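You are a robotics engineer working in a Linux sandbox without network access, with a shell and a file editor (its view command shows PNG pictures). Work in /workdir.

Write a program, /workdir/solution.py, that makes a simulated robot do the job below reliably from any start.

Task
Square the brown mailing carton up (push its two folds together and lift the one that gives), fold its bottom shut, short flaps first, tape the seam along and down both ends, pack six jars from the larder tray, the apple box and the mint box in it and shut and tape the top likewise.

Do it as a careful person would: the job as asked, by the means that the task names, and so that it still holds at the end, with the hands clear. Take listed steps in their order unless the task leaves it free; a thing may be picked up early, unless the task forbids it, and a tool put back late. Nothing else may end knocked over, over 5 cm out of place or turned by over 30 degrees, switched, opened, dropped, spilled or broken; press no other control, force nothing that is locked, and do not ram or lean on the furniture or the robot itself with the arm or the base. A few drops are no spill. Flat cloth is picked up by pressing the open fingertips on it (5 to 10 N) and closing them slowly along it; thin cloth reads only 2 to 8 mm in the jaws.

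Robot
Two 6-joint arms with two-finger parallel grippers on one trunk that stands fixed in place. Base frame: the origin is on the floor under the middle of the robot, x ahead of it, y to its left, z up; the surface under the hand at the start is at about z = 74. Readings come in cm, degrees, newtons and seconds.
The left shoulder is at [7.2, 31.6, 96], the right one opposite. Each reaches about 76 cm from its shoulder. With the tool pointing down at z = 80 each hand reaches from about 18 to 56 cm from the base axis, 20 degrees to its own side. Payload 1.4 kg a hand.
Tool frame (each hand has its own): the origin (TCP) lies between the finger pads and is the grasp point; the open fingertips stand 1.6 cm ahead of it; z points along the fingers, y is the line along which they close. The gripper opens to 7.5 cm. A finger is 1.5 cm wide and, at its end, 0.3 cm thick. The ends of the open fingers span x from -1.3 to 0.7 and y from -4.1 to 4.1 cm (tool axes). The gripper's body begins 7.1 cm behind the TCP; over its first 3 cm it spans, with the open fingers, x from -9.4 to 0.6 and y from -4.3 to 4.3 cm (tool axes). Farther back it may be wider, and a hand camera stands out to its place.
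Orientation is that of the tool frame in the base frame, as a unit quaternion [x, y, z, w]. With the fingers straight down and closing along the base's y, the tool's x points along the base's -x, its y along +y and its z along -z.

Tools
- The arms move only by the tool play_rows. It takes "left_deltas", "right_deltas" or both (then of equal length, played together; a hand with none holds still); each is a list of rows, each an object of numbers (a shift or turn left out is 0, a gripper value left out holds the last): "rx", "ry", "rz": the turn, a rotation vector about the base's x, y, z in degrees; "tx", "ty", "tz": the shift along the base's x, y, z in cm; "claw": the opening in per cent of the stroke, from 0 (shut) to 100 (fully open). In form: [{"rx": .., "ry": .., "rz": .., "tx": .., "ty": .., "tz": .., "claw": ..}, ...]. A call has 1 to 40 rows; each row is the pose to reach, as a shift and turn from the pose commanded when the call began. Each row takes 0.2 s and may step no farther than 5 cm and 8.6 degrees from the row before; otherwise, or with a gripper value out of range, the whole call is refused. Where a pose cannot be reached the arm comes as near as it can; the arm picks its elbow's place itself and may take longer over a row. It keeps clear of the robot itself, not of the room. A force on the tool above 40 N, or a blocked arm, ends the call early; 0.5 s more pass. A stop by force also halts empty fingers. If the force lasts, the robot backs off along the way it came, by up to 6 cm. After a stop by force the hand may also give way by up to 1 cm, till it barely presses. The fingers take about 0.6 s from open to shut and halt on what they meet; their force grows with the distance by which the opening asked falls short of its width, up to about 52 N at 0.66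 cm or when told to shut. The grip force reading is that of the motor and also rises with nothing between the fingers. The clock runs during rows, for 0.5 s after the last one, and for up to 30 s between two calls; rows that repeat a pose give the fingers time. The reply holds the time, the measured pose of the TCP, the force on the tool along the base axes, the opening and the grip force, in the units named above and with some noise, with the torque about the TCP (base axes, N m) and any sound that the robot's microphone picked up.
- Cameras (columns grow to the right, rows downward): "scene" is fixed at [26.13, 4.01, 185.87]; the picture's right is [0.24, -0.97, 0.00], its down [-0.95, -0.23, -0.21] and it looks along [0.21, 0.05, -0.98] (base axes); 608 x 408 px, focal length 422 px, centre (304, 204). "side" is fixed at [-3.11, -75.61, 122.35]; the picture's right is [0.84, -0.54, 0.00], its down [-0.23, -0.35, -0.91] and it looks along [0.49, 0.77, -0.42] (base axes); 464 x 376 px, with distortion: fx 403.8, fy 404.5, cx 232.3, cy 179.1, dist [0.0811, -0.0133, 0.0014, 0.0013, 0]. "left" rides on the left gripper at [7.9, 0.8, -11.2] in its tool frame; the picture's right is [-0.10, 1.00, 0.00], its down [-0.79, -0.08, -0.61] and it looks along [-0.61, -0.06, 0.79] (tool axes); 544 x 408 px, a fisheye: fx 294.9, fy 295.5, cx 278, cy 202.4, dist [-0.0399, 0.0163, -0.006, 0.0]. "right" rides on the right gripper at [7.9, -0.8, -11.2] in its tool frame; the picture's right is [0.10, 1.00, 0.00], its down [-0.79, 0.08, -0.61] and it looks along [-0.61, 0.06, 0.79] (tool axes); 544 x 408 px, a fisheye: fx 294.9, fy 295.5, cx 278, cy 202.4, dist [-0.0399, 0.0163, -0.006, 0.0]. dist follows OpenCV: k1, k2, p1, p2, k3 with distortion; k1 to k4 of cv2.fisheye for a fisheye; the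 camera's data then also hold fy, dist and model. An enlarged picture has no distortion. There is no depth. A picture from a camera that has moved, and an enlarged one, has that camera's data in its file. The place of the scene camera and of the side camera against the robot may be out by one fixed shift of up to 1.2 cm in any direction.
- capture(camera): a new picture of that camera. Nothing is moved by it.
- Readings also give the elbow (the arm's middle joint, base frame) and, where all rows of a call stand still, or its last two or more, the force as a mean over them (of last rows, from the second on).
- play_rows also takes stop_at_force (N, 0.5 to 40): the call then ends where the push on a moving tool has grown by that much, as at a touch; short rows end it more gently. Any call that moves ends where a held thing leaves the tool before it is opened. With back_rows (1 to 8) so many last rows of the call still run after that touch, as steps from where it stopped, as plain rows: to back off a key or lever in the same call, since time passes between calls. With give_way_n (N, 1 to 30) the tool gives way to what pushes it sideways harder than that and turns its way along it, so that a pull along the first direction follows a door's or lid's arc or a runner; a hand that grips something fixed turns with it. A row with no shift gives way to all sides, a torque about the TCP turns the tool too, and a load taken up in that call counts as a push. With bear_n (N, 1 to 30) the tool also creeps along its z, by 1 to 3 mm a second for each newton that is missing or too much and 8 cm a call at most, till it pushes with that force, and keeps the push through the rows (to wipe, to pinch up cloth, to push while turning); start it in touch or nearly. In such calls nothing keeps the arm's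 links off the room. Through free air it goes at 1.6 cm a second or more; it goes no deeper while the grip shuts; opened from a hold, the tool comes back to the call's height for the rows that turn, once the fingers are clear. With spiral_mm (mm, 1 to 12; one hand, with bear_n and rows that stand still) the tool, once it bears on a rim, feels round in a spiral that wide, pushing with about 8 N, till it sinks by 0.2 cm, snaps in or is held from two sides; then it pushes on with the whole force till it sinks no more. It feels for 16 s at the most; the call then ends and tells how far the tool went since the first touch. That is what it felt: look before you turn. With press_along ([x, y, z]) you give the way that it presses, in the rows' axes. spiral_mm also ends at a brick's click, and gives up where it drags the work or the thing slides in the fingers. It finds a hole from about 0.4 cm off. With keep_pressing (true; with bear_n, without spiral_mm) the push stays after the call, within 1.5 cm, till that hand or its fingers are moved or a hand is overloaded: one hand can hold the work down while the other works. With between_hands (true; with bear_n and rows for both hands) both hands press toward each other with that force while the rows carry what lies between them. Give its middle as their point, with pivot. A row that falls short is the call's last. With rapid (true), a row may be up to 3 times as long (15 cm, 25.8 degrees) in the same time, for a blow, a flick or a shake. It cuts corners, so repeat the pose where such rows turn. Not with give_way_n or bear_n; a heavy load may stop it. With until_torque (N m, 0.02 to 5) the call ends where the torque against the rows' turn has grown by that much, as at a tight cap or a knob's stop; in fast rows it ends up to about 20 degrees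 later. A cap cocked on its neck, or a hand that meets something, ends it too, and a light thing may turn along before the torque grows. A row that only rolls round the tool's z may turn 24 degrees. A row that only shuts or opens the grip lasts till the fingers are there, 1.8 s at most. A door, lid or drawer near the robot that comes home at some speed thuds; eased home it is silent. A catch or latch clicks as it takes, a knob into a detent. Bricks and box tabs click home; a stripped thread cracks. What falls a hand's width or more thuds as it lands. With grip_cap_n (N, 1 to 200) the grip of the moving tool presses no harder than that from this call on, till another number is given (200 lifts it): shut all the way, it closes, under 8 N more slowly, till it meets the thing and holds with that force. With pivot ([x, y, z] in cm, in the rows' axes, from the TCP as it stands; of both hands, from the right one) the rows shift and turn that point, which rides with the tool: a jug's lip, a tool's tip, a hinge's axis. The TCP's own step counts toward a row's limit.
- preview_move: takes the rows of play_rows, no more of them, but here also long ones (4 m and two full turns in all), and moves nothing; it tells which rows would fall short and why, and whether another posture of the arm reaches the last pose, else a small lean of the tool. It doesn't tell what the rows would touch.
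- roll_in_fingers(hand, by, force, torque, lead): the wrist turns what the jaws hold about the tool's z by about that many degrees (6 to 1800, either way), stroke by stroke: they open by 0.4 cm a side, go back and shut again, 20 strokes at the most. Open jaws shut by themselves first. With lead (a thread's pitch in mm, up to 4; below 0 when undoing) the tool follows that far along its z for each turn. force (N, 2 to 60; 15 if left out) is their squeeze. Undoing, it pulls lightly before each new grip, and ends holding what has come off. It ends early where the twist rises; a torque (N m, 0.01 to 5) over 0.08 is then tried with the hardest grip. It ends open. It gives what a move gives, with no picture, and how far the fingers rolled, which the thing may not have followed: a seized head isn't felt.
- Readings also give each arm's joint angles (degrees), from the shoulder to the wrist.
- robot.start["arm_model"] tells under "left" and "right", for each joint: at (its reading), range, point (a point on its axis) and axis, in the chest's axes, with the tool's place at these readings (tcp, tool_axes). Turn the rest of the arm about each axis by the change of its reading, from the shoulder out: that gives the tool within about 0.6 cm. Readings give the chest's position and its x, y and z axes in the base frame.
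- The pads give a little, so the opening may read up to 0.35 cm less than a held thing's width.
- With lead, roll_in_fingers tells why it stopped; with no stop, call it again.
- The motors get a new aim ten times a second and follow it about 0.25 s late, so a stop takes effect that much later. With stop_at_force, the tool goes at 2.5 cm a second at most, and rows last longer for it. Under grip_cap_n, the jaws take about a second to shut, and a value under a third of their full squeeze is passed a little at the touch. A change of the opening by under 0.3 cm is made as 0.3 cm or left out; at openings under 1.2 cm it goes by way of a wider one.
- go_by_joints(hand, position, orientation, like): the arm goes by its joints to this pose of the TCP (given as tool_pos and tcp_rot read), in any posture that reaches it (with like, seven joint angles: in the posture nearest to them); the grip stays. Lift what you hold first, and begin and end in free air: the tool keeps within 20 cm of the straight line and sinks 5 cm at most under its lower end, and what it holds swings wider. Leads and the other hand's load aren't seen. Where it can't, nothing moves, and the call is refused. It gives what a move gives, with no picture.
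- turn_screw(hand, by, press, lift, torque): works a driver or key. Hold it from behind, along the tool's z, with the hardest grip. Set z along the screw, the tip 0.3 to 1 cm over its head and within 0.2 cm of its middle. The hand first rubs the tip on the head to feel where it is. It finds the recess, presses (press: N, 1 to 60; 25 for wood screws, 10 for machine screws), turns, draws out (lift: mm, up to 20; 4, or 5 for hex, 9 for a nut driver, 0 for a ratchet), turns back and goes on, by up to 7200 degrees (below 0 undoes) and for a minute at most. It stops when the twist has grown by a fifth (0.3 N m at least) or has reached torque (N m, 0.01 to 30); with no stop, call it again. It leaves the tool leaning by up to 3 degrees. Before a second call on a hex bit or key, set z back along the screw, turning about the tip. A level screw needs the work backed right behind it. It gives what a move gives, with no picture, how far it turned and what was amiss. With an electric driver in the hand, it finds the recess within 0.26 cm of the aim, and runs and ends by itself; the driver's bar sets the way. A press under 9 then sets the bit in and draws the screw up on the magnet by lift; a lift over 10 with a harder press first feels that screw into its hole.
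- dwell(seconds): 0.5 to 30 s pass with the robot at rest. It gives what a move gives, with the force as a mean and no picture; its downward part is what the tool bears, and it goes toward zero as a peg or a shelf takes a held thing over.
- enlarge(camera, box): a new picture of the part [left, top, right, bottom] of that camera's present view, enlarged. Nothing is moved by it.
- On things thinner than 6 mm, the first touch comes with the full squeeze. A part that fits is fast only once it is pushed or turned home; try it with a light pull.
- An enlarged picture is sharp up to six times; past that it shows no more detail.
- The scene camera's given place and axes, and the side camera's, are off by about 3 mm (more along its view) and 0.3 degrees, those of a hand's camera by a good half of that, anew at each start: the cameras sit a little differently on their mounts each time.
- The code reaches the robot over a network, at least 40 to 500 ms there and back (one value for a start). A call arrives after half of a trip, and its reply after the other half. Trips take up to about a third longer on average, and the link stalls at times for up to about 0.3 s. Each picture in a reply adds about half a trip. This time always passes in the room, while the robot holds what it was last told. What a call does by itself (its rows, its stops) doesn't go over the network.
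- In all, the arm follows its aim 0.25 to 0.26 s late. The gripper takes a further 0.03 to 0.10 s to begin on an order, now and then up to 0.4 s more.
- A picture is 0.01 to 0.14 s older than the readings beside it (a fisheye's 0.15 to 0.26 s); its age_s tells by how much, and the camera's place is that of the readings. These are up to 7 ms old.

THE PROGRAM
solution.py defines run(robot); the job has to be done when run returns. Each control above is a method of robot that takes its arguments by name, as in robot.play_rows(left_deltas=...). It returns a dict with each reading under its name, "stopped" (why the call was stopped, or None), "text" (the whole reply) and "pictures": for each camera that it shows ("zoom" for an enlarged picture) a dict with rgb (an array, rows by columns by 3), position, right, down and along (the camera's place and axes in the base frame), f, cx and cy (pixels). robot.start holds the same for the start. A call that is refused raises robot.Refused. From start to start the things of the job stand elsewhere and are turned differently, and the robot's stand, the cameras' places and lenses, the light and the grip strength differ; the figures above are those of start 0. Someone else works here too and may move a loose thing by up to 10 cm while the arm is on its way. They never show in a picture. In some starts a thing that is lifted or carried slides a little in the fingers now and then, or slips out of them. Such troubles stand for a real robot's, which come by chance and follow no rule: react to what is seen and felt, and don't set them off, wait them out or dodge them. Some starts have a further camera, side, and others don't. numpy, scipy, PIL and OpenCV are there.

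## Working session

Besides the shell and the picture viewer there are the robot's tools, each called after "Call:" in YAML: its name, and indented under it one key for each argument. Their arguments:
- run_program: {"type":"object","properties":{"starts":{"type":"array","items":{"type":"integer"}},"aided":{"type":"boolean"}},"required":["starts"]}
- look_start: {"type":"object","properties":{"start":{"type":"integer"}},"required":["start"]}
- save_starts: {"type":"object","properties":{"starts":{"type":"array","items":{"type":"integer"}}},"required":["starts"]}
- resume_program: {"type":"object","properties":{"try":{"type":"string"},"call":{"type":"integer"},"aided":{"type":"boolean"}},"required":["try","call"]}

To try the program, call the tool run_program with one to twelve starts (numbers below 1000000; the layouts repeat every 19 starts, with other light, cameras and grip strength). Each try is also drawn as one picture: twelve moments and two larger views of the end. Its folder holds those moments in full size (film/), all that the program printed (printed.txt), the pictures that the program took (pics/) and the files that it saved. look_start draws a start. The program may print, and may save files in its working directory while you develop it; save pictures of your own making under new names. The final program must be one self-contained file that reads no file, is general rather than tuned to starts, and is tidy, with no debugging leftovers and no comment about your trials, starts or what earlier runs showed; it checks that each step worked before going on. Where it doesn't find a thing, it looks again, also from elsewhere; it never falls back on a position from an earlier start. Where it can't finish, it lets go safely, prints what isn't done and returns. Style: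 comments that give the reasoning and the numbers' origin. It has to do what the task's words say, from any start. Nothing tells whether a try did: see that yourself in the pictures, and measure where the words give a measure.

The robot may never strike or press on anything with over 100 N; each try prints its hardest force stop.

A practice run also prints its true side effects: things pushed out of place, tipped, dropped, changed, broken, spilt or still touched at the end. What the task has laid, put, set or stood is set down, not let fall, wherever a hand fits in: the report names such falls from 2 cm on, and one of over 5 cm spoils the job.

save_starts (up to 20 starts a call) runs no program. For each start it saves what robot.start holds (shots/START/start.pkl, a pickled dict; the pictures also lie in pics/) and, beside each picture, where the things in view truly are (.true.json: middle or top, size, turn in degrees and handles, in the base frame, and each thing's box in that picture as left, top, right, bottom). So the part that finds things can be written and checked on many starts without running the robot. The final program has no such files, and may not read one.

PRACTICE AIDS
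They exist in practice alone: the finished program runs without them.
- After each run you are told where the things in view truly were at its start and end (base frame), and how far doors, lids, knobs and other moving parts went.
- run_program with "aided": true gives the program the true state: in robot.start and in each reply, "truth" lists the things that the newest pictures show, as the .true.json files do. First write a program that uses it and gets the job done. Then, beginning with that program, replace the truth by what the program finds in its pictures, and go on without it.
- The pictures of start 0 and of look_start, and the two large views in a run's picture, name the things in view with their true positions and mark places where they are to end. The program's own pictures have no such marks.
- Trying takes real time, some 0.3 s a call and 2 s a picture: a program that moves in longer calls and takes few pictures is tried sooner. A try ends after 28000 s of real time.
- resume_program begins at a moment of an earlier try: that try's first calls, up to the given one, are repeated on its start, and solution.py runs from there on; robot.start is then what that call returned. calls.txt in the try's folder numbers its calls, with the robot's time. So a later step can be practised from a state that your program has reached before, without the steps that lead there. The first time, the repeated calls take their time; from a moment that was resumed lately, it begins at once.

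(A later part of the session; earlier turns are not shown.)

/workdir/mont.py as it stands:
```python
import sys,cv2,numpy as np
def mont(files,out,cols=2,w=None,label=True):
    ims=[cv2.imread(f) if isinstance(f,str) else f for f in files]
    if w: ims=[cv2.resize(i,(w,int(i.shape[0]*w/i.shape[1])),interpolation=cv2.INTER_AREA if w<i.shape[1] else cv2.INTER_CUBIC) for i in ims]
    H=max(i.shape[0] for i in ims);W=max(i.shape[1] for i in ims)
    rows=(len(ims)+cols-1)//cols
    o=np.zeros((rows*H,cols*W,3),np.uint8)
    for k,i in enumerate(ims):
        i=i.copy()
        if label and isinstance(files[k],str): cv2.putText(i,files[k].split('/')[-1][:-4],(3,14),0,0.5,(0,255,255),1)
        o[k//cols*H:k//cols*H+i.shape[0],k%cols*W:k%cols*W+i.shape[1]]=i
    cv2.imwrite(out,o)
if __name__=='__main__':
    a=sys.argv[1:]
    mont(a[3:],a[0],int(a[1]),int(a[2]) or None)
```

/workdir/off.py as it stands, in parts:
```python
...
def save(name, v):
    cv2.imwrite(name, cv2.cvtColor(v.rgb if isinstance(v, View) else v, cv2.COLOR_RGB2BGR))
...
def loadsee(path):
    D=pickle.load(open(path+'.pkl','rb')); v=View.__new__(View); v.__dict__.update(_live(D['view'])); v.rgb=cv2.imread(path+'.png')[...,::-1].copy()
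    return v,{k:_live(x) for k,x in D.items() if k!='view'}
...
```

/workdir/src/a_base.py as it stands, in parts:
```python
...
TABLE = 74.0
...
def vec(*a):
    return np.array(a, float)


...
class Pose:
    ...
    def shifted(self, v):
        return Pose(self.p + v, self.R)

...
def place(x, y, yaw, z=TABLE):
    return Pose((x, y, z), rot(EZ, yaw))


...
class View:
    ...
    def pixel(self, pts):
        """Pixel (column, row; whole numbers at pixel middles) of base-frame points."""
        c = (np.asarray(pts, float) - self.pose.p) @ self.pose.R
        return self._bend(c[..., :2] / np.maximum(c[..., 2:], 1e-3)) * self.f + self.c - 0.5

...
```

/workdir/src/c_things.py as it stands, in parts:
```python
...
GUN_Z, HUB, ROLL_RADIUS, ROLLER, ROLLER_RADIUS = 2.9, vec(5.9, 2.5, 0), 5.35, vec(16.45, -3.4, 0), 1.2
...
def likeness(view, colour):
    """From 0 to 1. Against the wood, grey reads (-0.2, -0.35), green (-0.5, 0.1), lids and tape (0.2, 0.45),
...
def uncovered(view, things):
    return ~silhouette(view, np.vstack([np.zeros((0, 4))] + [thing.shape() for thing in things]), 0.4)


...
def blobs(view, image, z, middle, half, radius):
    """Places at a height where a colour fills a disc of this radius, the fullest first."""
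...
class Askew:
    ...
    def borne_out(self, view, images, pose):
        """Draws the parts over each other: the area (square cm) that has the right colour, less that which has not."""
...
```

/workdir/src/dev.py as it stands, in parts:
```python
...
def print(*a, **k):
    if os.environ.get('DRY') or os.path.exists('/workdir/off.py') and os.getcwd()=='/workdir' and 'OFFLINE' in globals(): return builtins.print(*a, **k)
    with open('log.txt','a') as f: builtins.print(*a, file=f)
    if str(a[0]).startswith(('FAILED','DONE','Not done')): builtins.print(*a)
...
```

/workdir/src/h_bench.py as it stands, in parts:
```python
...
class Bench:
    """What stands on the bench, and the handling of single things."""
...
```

```bash
cd /workdir; cat exp/drops.py; cat exp/all.py
```

```text
DROP=[None]
_play3=Rig.play
def _dropping(self,tracks,**o):
    if DROP[0] is not None and self.right.jaws and 'right' in tracks:
        n=len(tracks['right'])
        if DROP[0]>=n: DROP[0]-=n
        else:
            k=DROP[0]; DROP[0]=None; self.right.jaws=0
            t=tracks['right'][:k+2]; g=t[k][0]@TAPE_GRIP.inv(); print('DROP at hub',g(HUB).round(0),'x',g.R[:,0].round(1),'z',g.R[:,2].round(1))
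            try: _play3(self,{'right':t[:k]+[(p,60,f) for p,c,f in t[k:]]},**o)
            except Failed: pass
            self.right.carry(); self.call('dwell',seconds=1)
            raise Failed('dropped')
    return _play3(self,tracks,**o)
Rig.play=_dropping
def drops(job,n,seed):
    rng=np.random.default_rng(seed); gun=job.things['tape gun']; h=job.carton.height
    for i in range(n):
        job.persist(lambda: job.bring(gun,job.parking))
        back=rng.random()<0.25; k=int(rng.integers(3,34)); print('--- round',i,'back' if back else 'forth',k)
        try:
            DROP[0]=None if back else k
            job.take('right',gun,[TAPE_GRIP])
            if back:
                job.rig.travel('right',job.carton.pose@gun_at(h,16,6,30)@TAPE_GRIP); DROP[0]=k
                job.rig.move(right=job.carton.pose@gun_at(h,-6,8,0)@TAPE_GRIP)
            else: job.hover(0,right=gun_at(h,*gun_start(h))@TAPE_GRIP)
            job.put('right',job.parking); DROP[0]=None
        except Failed as e:
            print('MISHAP',e); DROP[0]=None; first=[1]
            def step():
                if first: first.pop(); raise Failed('recover')
                job.bring(gun,job.parking)
            job.persist(step,4)
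            print('RECOVERED'); tshow()
def with_drops(robot,upto,n,seed):
    steps,persist=Job.steps,Job.persist
    Job.steps=lambda job: steps(job)[:upto+1]+[('drops',functools.partial(drops,job,n,seed))]
    Job.persist=lambda job,step,tries=5: persist(job,step,1 if getattr(step,'func',0) is drops else tries)
    return resume(robot)
def run(robot):
    resume(robot,99)
```

```bash
cd /workdir; ls runs/068_start42 | head -80; cat off.py; cat dl.sh; ./dl.sh 068_start42 220 200 | tail -90
```

```text
calls.txt
film
film.png
find184.pkl
find184.png
find199.pkl
find199.png
find203.pkl
find203.png
find207.pkl
find207.png
find209.pkl
find209.png
find224.pkl
find224.png
find228.pkl
find228.png
find232.pkl
find232.png
find248.pkl
find248.png
find251.pkl
find251.png
find263.pkl
find263.png
find280.pkl
find280.png
find284.pkl
find284.png
find288.pkl
find288.png
find291.pkl
find291.png
find303.pkl
find303.png
find317.pkl
find317.png
find321.pkl
find321.png
find325.pkl
find325.png
find328.pkl
find328.png
find330.pkl
find330.png
find332.pkl
find332.png
find338.pkl
find338.png
find342.pkl
find342.png
find361.pkl
find361.png
find380.pkl
find380.png
find399.pkl
find399.png
find402.pkl
find402.png
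find408.pkl
find408.png
find427.pkl
find427.png
find446.pkl
find446.png
find467.pkl
find467.png
find478.pkl
find478.png
find489.pkl
find489.png
find492.pkl
find492.png
find498.pkl
find498.png
find501.pkl
find501.png
find507.pkl
find507.png
find510.pkl
import glob,pickle
OFFLINE=1
for f in sorted(glob.glob('/workdir/src/[a-z]_*.py'))+['/workdir/src/dev.py']: exec(open(f).read())
np.set_printoptions(precision=2, suppress=True, linewidth=200)
def mkview(d):
    v=View.__new__(View); v.__dict__.update(d); v.pose=Pose(*d['pose']); return v
def save(name, v):
    cv2.imwrite(name, cv2.cvtColor(v.rgb if isinstance(v, View) else v, cv2.COLOR_RGB2BGR))
def loadpic(path):
    import json
    d=json.load(open(path+'.json')); d['rgb']=cv2.cvtColor(cv2.imread(path+'.png'),cv2.COLOR_BGR2RGB); return View(d)
def ortho(v,z,x0,x1,y0,y1,res):
    X,Y=np.meshgrid(np.arange(x1,x0,-res),np.arange(y1,y0,-res),indexing='ij')
    P=np.stack([X,Y,np.full_like(X,z)],-1)
    px=v.pixel(P).astype(np.float32)
    ok=(((P-v.pose.p)@v.pose.R)[...,2]>1)&(px[...,0]>=0)&(px[...,1]>=0)&(px[...,0]<v.rgb.shape[1]-1)&(px[...,1]<v.rgb.shape[0]-1)
    return cv2.remap(v.rgb,px[...,0],px[...,1],cv2.INTER_LINEAR)*ok[...,None].astype(np.uint8),ok
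def mkbench(d):
    b=BenchMap.__new__(BenchMap); b.__dict__.update(d); b.pose=Pose(*d['pose']); b.points=grid(Pose((0,0,TABLE)),b.XS,b.YS,b.RES); return b
def benches():
    import json
    for f in sorted(glob.glob('/workdir/runs/005*/data.pkl'))+sorted(glob.glob('/workdir/runs/004*/data.pkl')):
        s=int(f.split('start')[1].split('/')[0]); D=pickle.load(open(f,'rb'))
        b=mkbench(D['map']) if 'map' in D else BenchMap([mkview(t) for t in D['tiles']])
        yield s,b,json.load(open(f'/workdir/shots/{s%19}/pics/000_scene.true.json'))['things']
def loadsee(path):
    D=pickle.load(open(path+'.pkl','rb')); v=View.__new__(View); v.__dict__.update(_live(D['view'])); v.rgb=cv2.imread(path+'.png')[...,::-1].copy()
    return v,{k:_live(x) for k,x in D.items() if k!='view'}
def drawballs(v,img,balls,col):
    m=np.zeros(img.shape[:2],np.uint8)
    for b in balls: cv2.circle(m,tuple(int(round(c*8)) for c in v.pixel(b[:3])),int(8*b[3]*cm_in_pixels(v,b[:3])),1,-1,shift=3)
    cv2.drawContours(img,cv2.findContours(m,cv2.RETR_LIST,cv2.CHAIN_APPROX_NONE)[0],-1,col,1)
#!/bin/bash
grep "^--- \|DROP\|MISHAP\|FAILED\|right gun\|shift\|STOPPED\|search.*NONE\|Error\|DONE\|leant\|search.*box F.*moved \[[^]]*[1-9]\.[^]]*\] up" runs/$1/log.txt | grep -v "MISHAP dropped\|MISHAP recover\|shift tape gun.*0., 0., 1" | sed 's/play_rows STOPPED: stopped in//; s/  */ /g; s/\(\.[0-9]\)[0-9]*/\1/g; s/array//g; s/^\(\[[0-9]*\]\) [0-9]*s/\1/; s/right gun/G/; s/ 76.9 *\] \[0. 0. 1.\]/ flat]/' | cut -c1-${2:-100} | head -${3:-60}
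--- round 0 forth 6
DROP at hub [ 40. -46. 88.] x [0.7 0.7 0. ] z [-0.1 0. 1. ]
[207] G [ 39.3 -47.0 flat] True False
--- round 1 forth 12
DROP at hub [ 48. -42. 88.] x [0.2 1. 0.1] z [-0.5 0. 0.9]
[228] search apple box F scene moved [ 1.3 -3. ] up [0. 0. 1.] | true [ 51.1 -55.7 77.6] yaw -117 tilt 0 err [-0. -0.5 0. ]
[232] G [ 52.1 -43.1 flat] False False
[248] G [ 51.8 -35.5 flat] True False
--- round 2 back 13
 [267] row 4 (right hand): the held thing left the tool; the commanded pose is now the
MISHAP a thing slipped out of the right hand
[288] G [ 38.5 -47.5 flat] True False
--- round 3 forth 21
DROP at hub [ 56. -35. 88.] x [-0.5 0.8 -0.5] z [-0.9 -0.3 0.4]
[325] G [ 56.1 -26.9 79.3] [-0.4 -0.8 0.0] True -0.8
[325] shift tape gun 10 True 1.7 ('right', ([ 43.1, -33.7, 79.6]), ([ 0.4, -0.9, 0. ]))
[330] search tape gun fisheye NONE | true [ 70.7 -33.6 79. ] yaw 159 tilt 90
[332] search tape gun scene NONE 
[342] G [ 64.5 -31.4 86.6] [-0.6 0.6 -0.2] False False
[361] G [ 65.4 -32.0 86.6] [-0.6 0.6 -0.3 ] False False
[380] G [ 68.6 -33.6 79.5 ] [ 0.3 -0.9 0.0] False -6.2
[399] G [ 59.3 -31.9 79.5] [-0.3 -0.9 0.0] True -1.4
[399] shift tape gun 3 True 1.2 ('right', ([ 43.1, -36.7, 79.6]), ([ 0.4, -0.9, 0. ]))
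[408] G [ 60.3 -35.2 79.7] [ 0.2 -0.9 0.2] False False
[427] G [ 60.4 -35.1 79.7] [ 0.2 -0.9 0.2] False False
[446] MISHAP the tape gun cannot be laid on its plate
[449] G [ 60.4 -35.1 79.7] [ 0.2 -0.9 0.2] False False
[467] G [ 60.3 -35.2 79.7] [ 0.2 -0.9 0.2] False -0.3
[478] G [ 60.4 -32.5 79.7] [ 0.0 -0.9 0.2 ] False -0.7
[489] G [ 61.6 -29.5 79.5] [-0.1 -0.9 0.0] True -1.9
[489] shift tape gun 1 True 3.3 ('right', ([ 34.3, -33.9, 79.6]), ([ 0.4, -0.9, 0. ]))
[498] G [ 61.4 -29.5 79.5] [-0.1 -0.9 0.1] True -1.8
[498] shift tape gun 1 True 2.7 ('right', ([ 34.3, -33.9, 79.6]), ([ 0.4, -0.9, 0. ]))
[507] G [ 61.6 -29.4 79.5] [-0.1 -0.9 0.0] True -1.9
[507] shift tape gun 1 True 3.2 ('right', ([ 34.3, -33.9, 79.6]), ([ 0.4, -0.9, 0. ]))
[516] G [ 61.4 -29.7 79.6] [-0.1 -0.9 0.1] True -1.8
[516] shift tape gun 1 True 3.2 ('right', ([ 34.3, -33.9, 79.6]), ([ 0.4, -0.9, 0. ]))
[525] MISHAP the tape gun cannot be laid on its plate
[528] G [ 61.5 -29.5 79.5] [-0.1 -0.9 0.0] True -1.8
[528] shift tape gun 1 True 2.8 ('right', ([ 34.3, -33.9, 79.6]), ([ 0.4, -0.9, 0. ]))
[536] G [ 61.5 -29.5 79.5] [-0.1 -0.9 0.1 ] True -1.8
[536] shift tape gun 1 True 2.9 ('right', ([ 34.3, -33.9, 79.6]), ([ 0.4, -0.9, 0. ]))
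[545] G [ 61.6 -29.4 79.5] [-0.1 -0.9 0.0] True -1.9
[545] shift tape gun 1 True 3.1 ('right', ([ 34.3, -33.9, 79.6]), ([ 0.4, -0.9, 0. ]))
[554] G [ 61.5 -29.5 79.5] [-0.1 -0.9 0.1 ] True -1.9
[554] shift tape gun 1 True 2.9 ('right', ([ 34.3, -33.9, 79.6]), ([ 0.4, -0.9, 0. ]))
[563] G [ 61.5 -29.3 79.5] [-0.1 -0.9 0.0] True -1.8
[563] shift tape gun 1 True 3.3 ('right', ([ 34.3, -33.9, 79.6]), ([ 0.4, -0.9, 0. ]))
[572] G [ 61.6 -29.4 79.5] [-0.1 -0.9 0.0] True -1.9
[572] shift tape gun 1 True 3.2 ('right', ([ 34.3, -33.9, 79.6]), ([ 0.4, -0.9, 0. ]))
[581] G [ 61.6 -29.4 79.5] [-0.1 -0.9 0.0] True -1.9
[581] shift tape gun 1 True 3.2 ('right', ([ 34.3, -33.9, 79.6]), ([ 0.4, -0.9, 0. ]))
[590] MISHAP the tape gun cannot be laid on its plate
[590] MISHAP the tape gun cannot be laid on its plate
FAILED 7 drops the tape gun cannot be laid on its plate
[595] G [ 61.5 -29.5 79.5] [-0.1 -0.9 0.1 ] True -1.9
[595] shift tape gun 1 True 2.8 ('right', ([ 34.3, -33.9, 79.6]), ([ 0.4, -0.9, 0. ]))
[603] G [ 61.5 -29.4 79.5] [-0.1 -0.9 0.0] True -1.9
[603] shift tape gun 1 True 2.9 ('right', ([ 34.3, -33.9, 79.6]), ([ 0.4, -0.9, 0. ]))
[612] G [ 61.5 -29.5 79.5] [-0.1 -0.9 0.0] True -1.8
[612] shift tape gun 1 True 3.3 ('right', ([ 34.3, -33.9, 79.6]), ([ 0.4, -0.9, 0. ]))
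[621] G [ 61.5 -29.3 79.5 ] [-0.1 -0.9 0.0] True -1.8
[621] shift tape gun 1 True 3.4 ('right', ([ 34.3, -33.9, 79.6]), ([ 0.4, -0.9, 0. ]))
[630] G [ 61.5 -29.5 79.5] [-0.1 -0.9 0.0] True -1.9
[630] shift tape gun 1 True 3.3 ('right', ([ 34.3, -33.9, 79.6]), ([ 0.4, -0.9, 0. ]))
[639] G [ 61.7 -29.5 79.5] [-0.1 -0.9 0.1 ] True -2.0
[639] shift tape gun 1 True 3.2 ('right', ([ 34.3, -33.9, 79.6]), ([ 0.4, -0.9, 0. ]))
[648] G [ 61.5 -29.4 79.5] [-0.1 -0.9 0.0] True -1.8
[648] shift tape gun 1 True 3.4 ('right', ([ 34.3, -33.9, 79.6]), ([ 0.4, -0.9, 0. ]))
[657] MISHAP the tape gun cannot be laid on its plate
[657] MISHAP the tape gun is out of reach
[660] G [ 61.5 -29.4 79.5] [-0.1 -0.9 0.1 ] True -1.9
[660] shift tape gun 1 True 2.8 ('right', ([ 34.3, -33.9, 79.6]), ([ 0.4, -0.9, 0. ]))
[668] G [ 61.4 -29.4 79.5 ] [-0.1 -0.9 0.0] True -1.9
[668] shift tape gun 1 True 2.9 ('right', ([ 34.3, -33.9, 79.6]), ([ 0.4, -0.9, 0. ]))
[677] G [ 61.5 -29.4 79.5] [-0.1 -0.9 0.0] True -1.8
[677] shift tape gun 1 True 3.4 ('right', ([ 34.3, -33.9, 79.6]), ([ 0.4, -0.9, 0. ]))
[686] G [ 61.6 -29.4 79.4] [-0.1 -0.9 0.0] False -2.0
[697] G [ 65.1 -24.3 79.3] [-0.3 -0.9 -0.0] True -6.0
[697] shift tape gun 2 True 5.5 ('right', ([ 31.3, -30.9, 79.6]), ([ 0.4, -0.9, 0. ]))
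[706] G [ 65.4 -24.3 79.4] [-0.4 -0.9 -0.0] True -6.2
[706] shift tape gun 2 True 7.0 ('right', ([ 31.3, -30.9, 79.6]), ([ 0.4, -0.9, 0. ]))
[717] G [ 71.4 -35.2 79.6] [ 0.3 -0.9 -0.0] True -5.3
[717] shift tape gun 1 True 1.1 ('right', ([ 37.3, -36.9, 79.6]), ([ 0.4, -0.9, 0. ]))
[736] MISHAP the tape gun cannot be laid on its plate
```

```bash
cd /workdir; python3 mont.py v.png 3 520 runs/068_start42/find{325,328,330,338,489,492}.png; grep -n "^\[32[5-9]\]\|^\[33[0-9]\]\|^\[48[9]\]\|^\[49[0-8]\]" runs/068_start42/log.txt | cut -c1-230 | head -50
```

```text
77:[325] 588s fits mint box [(0.67, [64.3, -56.7, 77.6]), (0.33, [63.9, -58.4, 75.7]), (0.58, [64.6, -57.5, 76.8])]
78:[325] 588s search mint box F scene moved [-0.  0.] up [0. 0. 1.] | true [ 64.1 -56.2  77.6] yaw -74 tilt 0 err [ 0.2 -0.5  0. ]
79:[325] 588s right gun [ 56.15 -26.93  79.38] [-0.46 -0.89  0.01] True -0.82
80:[325] 588s shift tape gun 10 True 1.78 ('right', array([ 43.1, -33.7,  79.6]), array([ 0.4, -0.9,  0. ]))
81:[328] 608s askew (17, array([ 58.3, -27.7,  79.4]), array([-0.46, -0.89,  0.01]))
82:[328] 608s fits tape gun [(16.85, [59.2, -28.5, 81.1])]
83:[328] 608s search tape gun  fisheye moved [ 2.9 -0.2] up [-0.5 -0.9  0. ] | true [ 59.6 -29.7  82.7] yaw 155 tilt 90 err [ 0.6  0.1 -0.9]
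84:[330] 610s askew (-23, array([ 55.8, -27.3,  79.4]), array([-0.46, -0.89,  0.01]))
85:[330] 610s fits tape gun []
86:[330] 610s search tape gun  fisheye NONE | true [ 70.7 -33.6  79. ] yaw 159 tilt 90
87:[332] 614s askew (-9, array([ 50.4, -14. ,  79.4]), array([-0.46, -0.89,  0.01]))
88:[332] 614s fits tape gun []
89:[332] 614s search tape gun  scene NONE 
90:[338] 618s askew (37, array([ 64.7, -31.3,  86.7]), array([-0.69,  0.67, -0.26]))
91:[338] 618s fits tape gun [(36.73, [66.7, -31.5, 87.3])]
92:[338] 618s search tape gun F scene moved [ 7.6 -1.8] up [-0.7  0.7 -0.3] 
144:[489] 880s askew (95, array([ 61.6, -29.5,  79.5]), array([-0.16, -0.98,  0.09]))
145:[489] 880s fits tape gun [(95.23, [63.3, -29.8, 80.8])]
146:[489] 880s search tape gun F scene moved [ 0.6 -6.7] up [-0.2 -1.   0.1] 
147:[489] 880s right gun [ 61.61 -29.51  79.54] [-0.16 -0.98  0.09] True -1.95
148:[489] 880s shift tape gun 1 True 3.3 ('right', array([ 34.3, -33.9,  79.6]), array([ 0.4, -0.9,  0. ]))
149:[492] 896s askew (28, array([ 65.5, -28.8,  79.5]), array([-0.16, -0.98,  0.09]))
150:[492] 896s fits tape gun [(27.97, [67.2, -28.7, 80.8])]
151:[492] 896s search tape gun  fisheye moved [4.  1.6] up [-0.2 -1.   0.1] | true [ 66.  -29.1  82.7] yaw 176 tilt 90 err [ 2.9  0.5 -1.7]
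152:[498] 903s askew (95, array([ 61.5, -29.6,  79.6]), array([-0.15, -0.98,  0.11]))
153:[498] 903s fits tape gun [(94.87, [63.2, -29.9, 80.8])]
154:[498] 903s search tape gun F scene moved [-4.1 -1.7] up [-0.2 -1.   0.1] 
155:[498] 903s right gun [ 61.48 -29.57  79.58] [-0.15 -0.98  0.11] True -1.81
156:[498] 903s shift tape gun 1 True 2.72 ('right', array([ 34.3, -33.9,  79.6]), array([ 0.4, -0.9,  0. ]))
```

View /workdir/v.png

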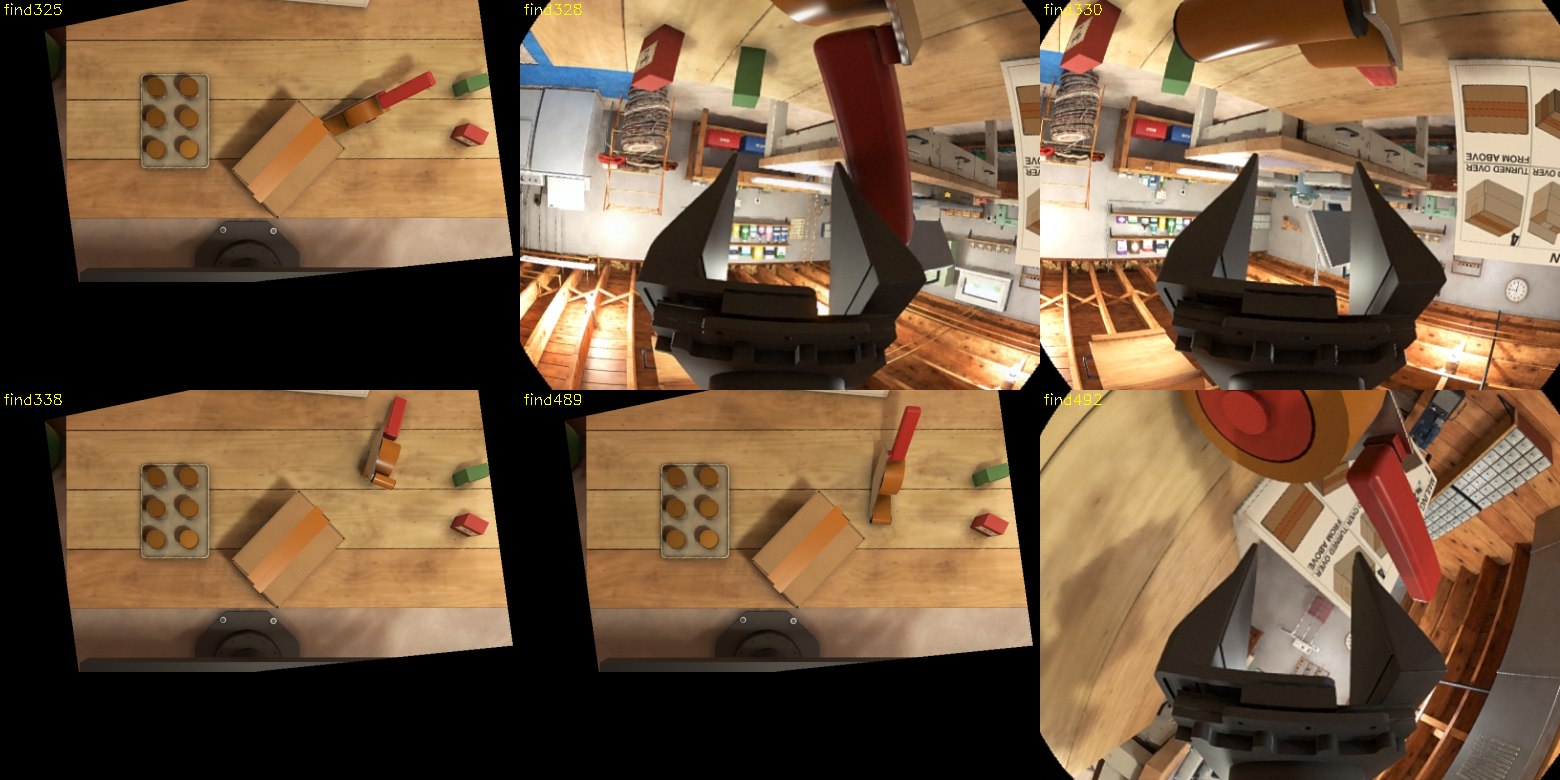

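```bash
cd /workdir; cat k.py | head -40; cat src/f_plan.py | head -40; grep -n "def hand_shape" -A28 src/a_base.py
```

```text
exec(open('off.py').read())
import time
class R: start=None
def load(run,k):
    N,o=pickle.load(open('/workdir/runs/%s/ck_%s.pkl'%(run,k),'rb')); job=_live(o); rig=job.rig; rig.left,rig.right=rig.arms['left'],rig.arms['right']; return job
Bench.note=lambda s,*w: print('   ',*[x.round(1) if isinstance(x,np.ndarray) else x for x in w])
for run,ck,f in (('065_start61',5,'065_start61/find182'),('065_start43',16,'065_start43/find576'),('065_start43',5,'064_start43/find370')):
    job=load(run,ck); v,D=loadsee('runs/'+f); job.things.clear(); job.things.update(D['things']); gun=job.things['tape gun']
    for s in SIDES: a=job.rig.arms[s]; a.aim=a.at=PARK[s]; a.push=np.zeros(3)
    gun.pose=job.search(gun,v,D['near'],D['half']); t0=time.time()
    print(f,len(gun.grips()),'usable',len(list(job.usable(gun,gun.pose))),'room',job.room_to_topple(gun,gun.pose))
    job.rig.travel=lambda *a,**k:0; job.rig.move=lambda *a,**k:0; job.rig.feel=lambda *a,**k:{}; job.refind=lambda *a:0
    job.take=lambda side,thing,grips: (print('    take',side,grips[0].p,grips[0].R[:,2],grips[0].R[:,0]),grips[0])[1]
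    job.put=lambda side,pose: setattr(gun,'pose',pose)
    try: job.right_gun(gun)
    except Failed as e: print('FAILED',e)
    print('cpu',time.time()-t0)


# ------------------------------------------------------------------ planning

def best(candidates, margins, enough=2.0):
    """The first candidate with enough margin everywhere, or else the one whose least margin is greatest; and that margin."""
    found, most = None, -np.inf
    for candidate in candidates:
        least = np.inf
        for margin in margins(candidate):
            least = min(least, margin)
            if least <= most:
                break
        else:
            found, most = candidate, least
            if most >= enough:
                break
    return found, most


def places(xs, ys, yaws, near):
    """Poses on a grid at the height of a given one, the nearest to it first."""
    poses = [(x, y, yaw) for x in xs for y in ys for yaw in yaws]
    poses.sort(key=lambda p: math.hypot(p[0] - near.p[0], p[1] - near.p[1], wrap(p[2] - heading(near.R[:, 0])) / 4))
    return (place(*p, near.p[2]) for p in poses)


class Work:
    """The room that a stage of the job takes, in the carton's frame: holds (side, pose, claw), loose shapes, and the
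    points that need the bench under them."""

    def __init__(self, holds, shapes, feet):
        self.holds, self.shapes, self.feet = holds, shapes, feet

    def at(self, frame):
        return Work([(s, frame @ p, c) for s, p, c in self.holds], [placed(frame, b) for b in self.shapes], frame(self.feet))


def squaring_work():
    holds = [("left", left_stop(1.2), 0), ("right", right_lift(2, 1.2), 100)] + [("right", right_lift(a), 100) for a in (50, 90)]
210:def hand_shape(gap):
211-    """The gripper as balls in the tool's frame, as measured in side views; gap is its opening."""
212-    parts = [chain((-4.4, 0, -10), (-4.4, 0, -15), 2.9), chain((-4.4, 0, -17), (-4.4, 0, -17), 4.2),
213-             chain((-1.6, 0, -13.1), (7, 0, -13.1), 0.9), chain((8.5, -1, -12.6), (8.5, 1, -12.6), 1.6)]
214-    for s in (-1, 1):
215-        for z, back, thick in ((1.5, -0.5, 0.2), (0.7, -1.3, 0.35), (-0.3, -2.2, 0.5), (-1.5, -3.4, 0.8),
216-                               (-2.8, -4.9, 1.25), (-4.0, -6.4, 1.7)):
217-            y, r = s * (gap + thick) / 2, thick / 2
218-            parts.append(chain((0.6 - r, y, z), (back + r, y, z), r))
219-        parts.append(chain((-8.5, s * (gap / 2 + 1.15), -5.9), (-0.6, s * (gap / 2 + 1.15), -5.9), 1.15))
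220-        parts += [chain((-8.5, s * y, -8.0), (-0.3, s * y, -8.0), 0.9) for y in (1.1, 3.4)]
221-    return np.vstack(parts)
222-
223-
224-def arm_shape(side, pose):
225-    """The links from the shoulder to the wrist as balls, as measured in pictures; the forearm is cranked at the elbow."""
226-    q = solve_arm(side, pose)[0]
227-    shoulder, elbow, pitch, centre, _ = arm_frames(side, q)
228-    across = level(90 - hand_sign(side) * q[0])
229-    crank = pitch - 19 * rot(across, FORE_BEND) @ unit(pitch - elbow)
230-    motor = np.cross(unit(centre - pitch), across)
231-    return np.vstack([chain(shoulder, elbow, 3.6), chain(crank, pitch, 3.5), chain(pitch, centre + 3 * motor, 3.4),
232-                      chain(centre + 3 * motor, centre + 6 * motor, 3.4)]
233-                     + [chain(elbow + s * across, crank + s * across, 3.2) for s in (-2, 2)])
234-
235-
236-def arm_and_hand(side, pose, claw):
237-    return np.vstack([placed(pose, hand_shape(round(STROKE * claw / 100, 1))), arm_shape(side, pose)])
238-
```

```bash
cd /workdir; cat src/b_robot.py
```

```text
# -------------------------------------------------------------------- motion

class ArmModel:
    """Where a tool truly is at given joint readings.

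    Its 14 numbers: six joint offsets, the shift and the tilt of the arm's foot, and the shift of the camera on its mount.
    """
    USUAL = np.r_[0, 0.4, np.zeros(8), -0.9, np.zeros(3)]
    SPREAD = np.r_[0.4, 0.4, 0.5, 2.5, 2.0, 2.5, 1.5, 1.5, 0.4, 0.3, 0.3, 0.18, 0.18, 0.18]
    SOFT = vec(0.19, 0.19, 0.22, 5.4, 5.6, 6.0)         # degrees that a motor lags its aim for each N m
    GIVE = vec(0.04, 0.025, 0.07, 0.34, 0.51, 0.5)      # degrees that a joint yields behind its motor for each N m
    WEIGHTS = (11.8, 9.8, 6.9, 8.8)                     # N: upper arm, forearm, wrist, hand

    def __init__(self, side, numbers=None):
        self.side = side
        self.numbers = self.USUAL.copy() if numbers is None else numbers
        foot, tilt = vec(6, 30 * hand_sign(side), 92), from_rotvec([*self.numbers[9:11], 0])
        self.foot = Pose(foot - tilt @ foot + self.numbers[6:9], tilt)
        self.mount = Pose(self.numbers[11:14])

    def torques(self, q, forces=()):
        """Joint torques (N m) of the arm's own weight, and of outside forces given as (point on the tool, force)."""
        shoulder, elbow, pitch, centre, tool = arm_frames(self.side, q)
        s = hand_sign(self.side)
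        across = level(90 - s * q[0])
        origins = np.array([vec(6, 30 * s, 0), shoulder, elbow, pitch, centre, centre])
        axes = np.array([-s * EZ, across, across, across, s * np.cross(unit(centre - pitch), across), -s * tool.R[:, 2]])

        def of(point, force):
            return np.sum(np.cross(point - origins, force) * axes, 1) / 100

        middles = [(shoulder + elbow) / 2, (elbow + pitch) / 2, (pitch + centre) / 2, centre + 7 * tool.R[:, 2]]
        own = sum(of(p, -w * EZ) * (np.arange(6) <= k + 1) for k, (p, w) in enumerate(zip(middles, self.WEIGHTS)))
        return own, sum((of(tool(p), f) for p, f in forces), np.zeros(6))

    def true_pose(self, q, read, lag=0.0):
        """The motors' lag behind their aim tells the outside torques, and so how far the joints yield to them."""
        bent = q + self.numbers[:6] + self.GIVE * (self.torques(q)[0] - lag / self.SOFT)
        return self.foot @ arm_frames(self.side, bent)[-1] @ arm_frames(self.side, q)[-1].inv() @ read

    def joints_for(self, pose, forces=()):
        """The motors' aim that brings the tool to a true pose against outside forces."""
        q = solve_arm(self.side, self.foot.inv() @ pose)[0]
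        own, outside = self.torques(q, forces)
        return q - self.numbers[:6] - self.GIVE * (own + outside) - self.SOFT * outside


class Arm:
    """One arm: aim and at are true poses, told and read are the same in the motors' terms.

    It bears a load (point on the tool, weight) and pushes with a force at its contact point.
    """

    def __init__(self, side, reply):
        self.side, self.model, self.told = side, ArmModel(side), None
        self.contact, self.push, self.adrift = TIP, np.zeros(3), False
        self.carry()
        self.take(reply)
        self.aim, self.claw = self.at, 100.0

    def carry(self, balls=np.zeros((0, 4)), point=np.zeros(3), weight=0.0, jaws=0.0):
        self.held, self.load, self.jaws = balls, (point, weight), jaws

    def lost_load(self):
        """Fingers that lose their load close further, or halt with no force."""
        return self.jaws > 0 and (self.gap < 0.8 * self.jaws - 0.1 or self.grip < 3)

    def shape(self, pose=None, claw=None):
        """The arm, the hand and what it holds as balls."""
        pose = pose or self.aim
        claw = 100 * self.gap / STROKE if self.jaws else self.claw if claw is None else claw
        return np.vstack([arm_and_hand(self.side, pose, claw), placed(pose, self.held)])

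    def take(self, reply):
        s = self.side
        self.q = np.delete(np.array(reply[s + "_joint angles"], float), 2)
        self.read = Pose(reply[s + "_tool_pos"], Rotation.from_quat(reply[s + "_tcp_rot"]).as_matrix())
        self.told = self.told or self.read
        self.lag = solve_arm(s, self.told)[0] - solve_arm(s, self.read)[0]
        self.at = self.model.true_pose(self.q, self.read, self.lag)
        self.force = np.array(reply[s + "_ft_force"], float)
        self.gap = float(reply[s + "_finger_gap"])
        self.grip = float(reply[s + "_finger_force"])

    def catch_up(self):
        """A stop leaves the motors' aim unknown by some millimetres; in free air they lag it only by the load."""
        self.lag = -self.model.SOFT * self.model.torques(self.q, [(self.load[0], -self.load[1] * EZ)])[1]
        self.told = arm_frames(self.side, solve_arm(self.side, self.read)[0] + self.lag)[-1]
        self.at, self.adrift = self.model.true_pose(self.q, self.read, self.lag), False

    def refit(self, model):
        """Takes up a new model; the arm stays where it is."""
        self.model = model
        self.aim = self.at = model.true_pose(self.q, self.read, self.lag)

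    def joints_for(self, pose, push):
        return self.model.joints_for(pose, [(self.load[0], -self.load[1] * EZ), (self.contact, -push)])

    def command(self, pose, push):
        return arm_frames(self.side, np.clip(self.joints_for(pose, push), LIMITS[:, 0] + 0.5, LIMITS[:, 1] - 0.5))[-1]

    def room(self, pose, push=np.zeros(3)):
        """Degrees to the nearest joint limit at this true pose."""
        q = self.joints_for(pose, push)
        return min(solve_arm(self.side, self.model.foot.inv() @ pose)[1], np.min(q - LIMITS[:, 0]), np.min(LIMITS[:, 1] - q))


class Rig:
    """The robot, driven by true poses in the scene camera's frame."""

    def __init__(self, robot):
        self.robot = robot
        self.arms = {s: Arm(s, robot.start) for s in SIDES}
        self.left, self.right = self.arms["left"], self.arms["right"]
        self.obstacles = {"bench": Block(Pose((50, 0, TABLE - 20)), (200, 300, 40)),
                          "stand": Block(Pose((0, 0, 80)), (32, 86, 8))}
        self.scene_drop, self.wood, self.heard = 0.0, {}, ""
        self.scene = View(robot.start["pictures"]["scene"])

    def call(self, name, **args):
        try:
            reply = getattr(self.robot, name)(**args)
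        except self.robot.Refused as refusal:
            for arm in self.arms.values():
                arm.told, arm.aim, arm.adrift = arm.read, arm.at, True
            raise Failed("a call was refused: %s" % refusal)
        if "left_tool_pos" in reply:
            for arm in self.arms.values():
                if reply["stopped"]:
                    arm.told, arm.adrift = None, True
                arm.take(reply)
        self.heard += " ".join(re.findall(r"heard:(.*)", reply.get("text", "")))
        return reply

    def play(self, tracks, **options):
        """Plays equally long lists of (pose, claw, push), one a hand; tells whether they ended at a touch that was asked for.

        A flap that slides between the fingers is reported as a lost thing too; the rows then go on.
        """
        sides = list(tracks)
        todo = list(zip(*tracks.values()))
        if any(self.arms[s].room(tracks[s][-1][0]) < -25 for s in sides):
            raise Failed("the work is out of reach")
        while todo:
            # Any stop takes the push off both hands, so the idle one is told its place again.
            for side, arm in self.arms.items():
                if side not in sides and arm.push.any() and arm.told is arm.read:
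                    sides, todo = sides + [side], [e + ((arm.aim, arm.claw, arm.push),) for e in todo]
            last, rows = [self.arms[s].told for s in sides], []
            for i, entries in enumerate(todo):
                told = [self.arms[s].command(pose, push) for s, (pose, _, push) in zip(sides, entries)]
                # Pushes and loads lengthen the motors' steps: split those that pass a row's limits.
                n = math.ceil(max(max(d / 4.9, a / 8.5, 0.01) for d, a in (p.gap(t) for p, t in zip(last, told))))
                if rows and len(rows) + n > 40:
                    break
                rows += [([p.toward(t, (k + 1) / n) for p, t in zip(last, told)], i) for k in range(n)]
                last = told
            args, done = dict(options), rows[-1][1]
            for k, side in enumerate(sides):
                arm = self.arms[side]
                deltas = [np.r_[t[k].p - arm.told.p, rotvec(t[k].R @ arm.told.R.T), todo[i][k][1]] for t, i in rows]
                args[side + "_deltas"] = [dict(zip(("tx", "ty", "tz", "rx", "ry", "rz", "claw"), map(float, d))) for d in deltas]
                arm.told, (arm.aim, arm.claw, arm.push) = last[k], todo[done][k]
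            stopped = self.call("play_rows", **args)["stopped"]
            lost = [side for side, arm in self.arms.items() if arm.lost_load()]
            if stopped and "left the tool" in stopped and not lost:
                row = re.search(r"row (\d+)", stopped)
                done = rows[min(int(row.group(1)), len(rows)) - 1][1] if row else 0
                todo = todo[done + 1:] or (todo[-1:] if len(todo) > 1 else [])
            elif stopped or lost:
                pressing = any(arm.push.any() for arm in self.arms.values())
                for arm in self.arms.values():
                    arm.aim, arm.push = arm.at, np.zeros(3)
                if lost:
                    self.arms[lost[0]].carry()
                    raise Failed("a thing slipped out of the %s hand" % lost[0])
                if pressing or "stop_at_force" not in options:
                    raise Failed("an arm ran into something")
                return True
            else:
                todo = todo[done + 1:]
        return False

    def move(self, left=None, right=None, claw=None, push=None, step=3.0, turn=7.0, rows=1, hold=0, **options):
        """Straight moves through a pose or a list of poses; two hands pass their n-th poses together.

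        claw and push are one value or one for each side; a push grows over the first leg.
        """
        goals = {s: g if isinstance(g, list) else [g] for s, g in zip(SIDES, (left, right)) if g is not None}
        legs = max(len(g) for g in goals.values())
        claws, pushes = ({s: v.get(s) if isinstance(v, dict) else v for s in goals} for v in (claw, push))
        tracks = {s: [] for s in goals}
        last = {s: self.arms[s].aim for s in goals}
        for k in range(legs):
            nxt = {s: g[min(k, len(g) - 1)] for s, g in goals.items()}
            gaps = [last[s].gap(nxt[s]) for s in goals]
            n = max(rows, math.ceil(max(max(d / step, a / turn) for d, a in gaps)))
            for s in goals:
                arm = self.arms[s]
                c = arm.claw if claws[s] is None else claws[s]
                f = arm.push if pushes[s] is None else pushes[s] * np.ones(3)
                tracks[s] += [(last[s].toward(nxt[s], t), c, f + (arm.push - f) * (1 - t) * (k == 0))
                              for t in np.arange(1, n + 1) / n]
            last = nxt
        for track in tracks.values():
            track += track[-1:] * hold
        return self.play(tracks, **options)

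    def clearance(self, side, pose, claw=None, ignore=()):
        """How far an arm at this pose would be from the nearest thing, the other arm included."""
        balls = self.arms[side].shape(pose, claw)
        other = Balls(self.arms["right" if side == "left" else "left"].shape())
        return min(o.distance(balls) for name, o in [*self.obstacles.items(), ("arm", other)] if name not in ignore)

    def travel(self, side, goal, claw=None, margin=2.5):
        """Brings a hand to a pose through free air, rising or drawing back at either end as far as is needed."""
        arm = self.arms[side]
        start, claw = arm.aim, arm.claw if claw is None else claw
        if start is goal and claw == arm.claw and not arm.adrift:
            return
        wide = max(claw, arm.claw)
        ends = [(p, self.clearance(side, p, wide)) for p in (start, goal)]

        def ways_out(p):
            raised = [eased(side, p.shifted(h * EZ)) for h in (4, 9, 15, 22)]
            return [p] + [r for r in raised + [p.shifted(-d * p.R[:, 2]) for d in (5, 10)] if solve_arm(side, r)[1] > 2]

        @functools.lru_cache(None)
        def spare(a, b):
            # Near its ends a path cannot keep more distance than the ends themselves do.
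            return min(self.clearance(side, p, wide) + 0.2 - min(margin, *(c + 0.2 * p.gap(e)[0] for e, c in ends))
                       for p in glide(side, a, b))

        high = eased(side, Pose((30, 38 * hand_sign(side), 104), down(0, 20)))
        routes = [[start, *[p for p in vias if p not in (None, start, goal)], goal]
                  for vias in itertools.product(ways_out(start), (None, high), ways_out(goal))]
        routes.sort(key=lambda r: sum(a.gap(b)[0] for a, b in zip(r, r[1:])))
        route = next((r for r in routes if all(spare(a, b) >= 0 for a, b in zip(r, r[1:]))), None)
        if route is None:
            route = max(routes, key=lambda r: min(spare(a, b) for a, b in zip(r, r[1:])))
            if min(spare(a, b) for a, b in zip(route, route[1:])) < 0.5 - margin:
                raise Failed("the %s arm has no free way" % side)
        path = [p for a, b in zip(route, route[1:]) for p in glide(side, a, b)]
        self.play({side: [(p, claw, np.zeros(3)) for p in path + path[-1:]]})
        if arm.adrift:
            arm.catch_up()

    def feel(self, poses, way=-EZ, most=1.5):
        """Feels for a surface that the hands should meet at these poses; tells how much sooner each one met it."""
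        found = {}
        for depth in np.arange(0.2, most, 0.3):
            self.move(**{s: p.shifted(depth * way) for s, p in poses.items() if s not in found}, step=0.5)
            for side, pose in poses.items():
                arm = self.arms[side]
                if side not in found and -arm.force @ way > 6:    # friction alone reads up to 4 N
                    found[side] = (pose(arm.contact) - arm.at(arm.contact)) @ way
            if len(found) == len(poses):
                break
        return found

    def _placed(self, camera, picture):
        view = View(picture)
        view.wood = self.wood.get(camera)
        if camera in SIDES:
            arm = self.arms[camera]
            view.pose = arm.at @ arm.model.mount @ arm.read.inv() @ view.pose
        elif camera == "scene":
            view.pose = view.pose.shifted(-self.scene_drop * EZ)
        return view

    def look(self, camera="scene"):
        return self._placed(camera, self.call("capture", camera=camera)["pictures"][camera])

    def zoom(self, camera, box):
        reply = self.call("enlarge", camera=camera, box=[int(round(b)) for b in box])
        return self._placed(camera, reply["pictures"]["zoom"])

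    def close_up(self, point, half):
        """An enlarged scene picture that shows at least half cm round the point."""
        size = vec(*self.scene.rgb.shape[1::-1])
        reach = half * self.scene.f[0] / ((point - self.scene.pose.p) @ self.scene.pose.R[:, 2])
        reach = size * min(reach / size[1], 0.5)
        middle = np.clip(self.scene.pixel(point), reach, size - reach)
        return self.zoom("scene", [*(middle - reach), *(middle + reach)])
```

```bash
cd /workdir; grep -n "def tool_axes" -A6 src/a_base.py; cat > k2.py <<'E'
exec(open('off.py').read())
Bench.note=lambda s,*w: print('   ',*[x.round(1) if isinstance(x,np.ndarray) else x for x in w])
v,D=loadsee('runs/068_start42/find338'); gun=D['things']['tape gun']; A=gun.rests[1]
others=[t for t in D['things'].values() if isinstance(t,Thing) and t is not gun]
print(D['near'],D['half'])
shown=uncovered(v,others); likes=np.dstack([likeness(v,c) for c in A.COLOURS])*shown[...,None]
print([p.round(1) for p in blobs(v,likes[...,1:].max(-1),TABLE+5,D['near'],D['half'],3)])
images=np.float32((2*likes-1)*(0.5,1,1)*shown[...,None])
p=place(0,0,159)@A.pose; p=p.shifted(vec(70.7,-33.6,0)-p(2.33,1.62,0)*(1,1,0)); print(p(HUB),A.borne_out(v,images,p))
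c=v.pixel(p(HUB)).astype(int); print(c,v.rgb.shape)
s=(slice(max(c[1]-130,0),c[1]+90),slice(c[0]-90,c[0]+90))
save('v.png',cv2.resize(np.hstack([v.rgb[s],np.uint8(255*likes[s][...,[1,2,0]])]),None,fx=2.5,fy=2.5))
E
OMP_NUM_THREADS=1 python3 k2.py
```

```text
114:def tool_axes(z, x):
115-    """Tool axes with the fingers along z and the camera side as near to x as can be."""
116-    z = unit(z)
117-    x = unit(np.asarray(x, float) - z * np.dot(x, z))
118-    return np.column_stack([x, np.cross(z, x), z])
119-
120-
[ 54.2  -10.85  74.  ] 62
[array([ 51.2, -15.1,  79. ]), array([ 70.4, -35.1,  79. ]), array([ 76.9, -36.1,  79. ]), array([ 46.9, -10.9,  79. ]), array([ 63.2, -33.6,  79. ]), array([ 82.7, -37.9,  79. ])]
[ 67.29 -32.29  79.34] 37.981758799362105
[680 128] (507, 934, 3)
```

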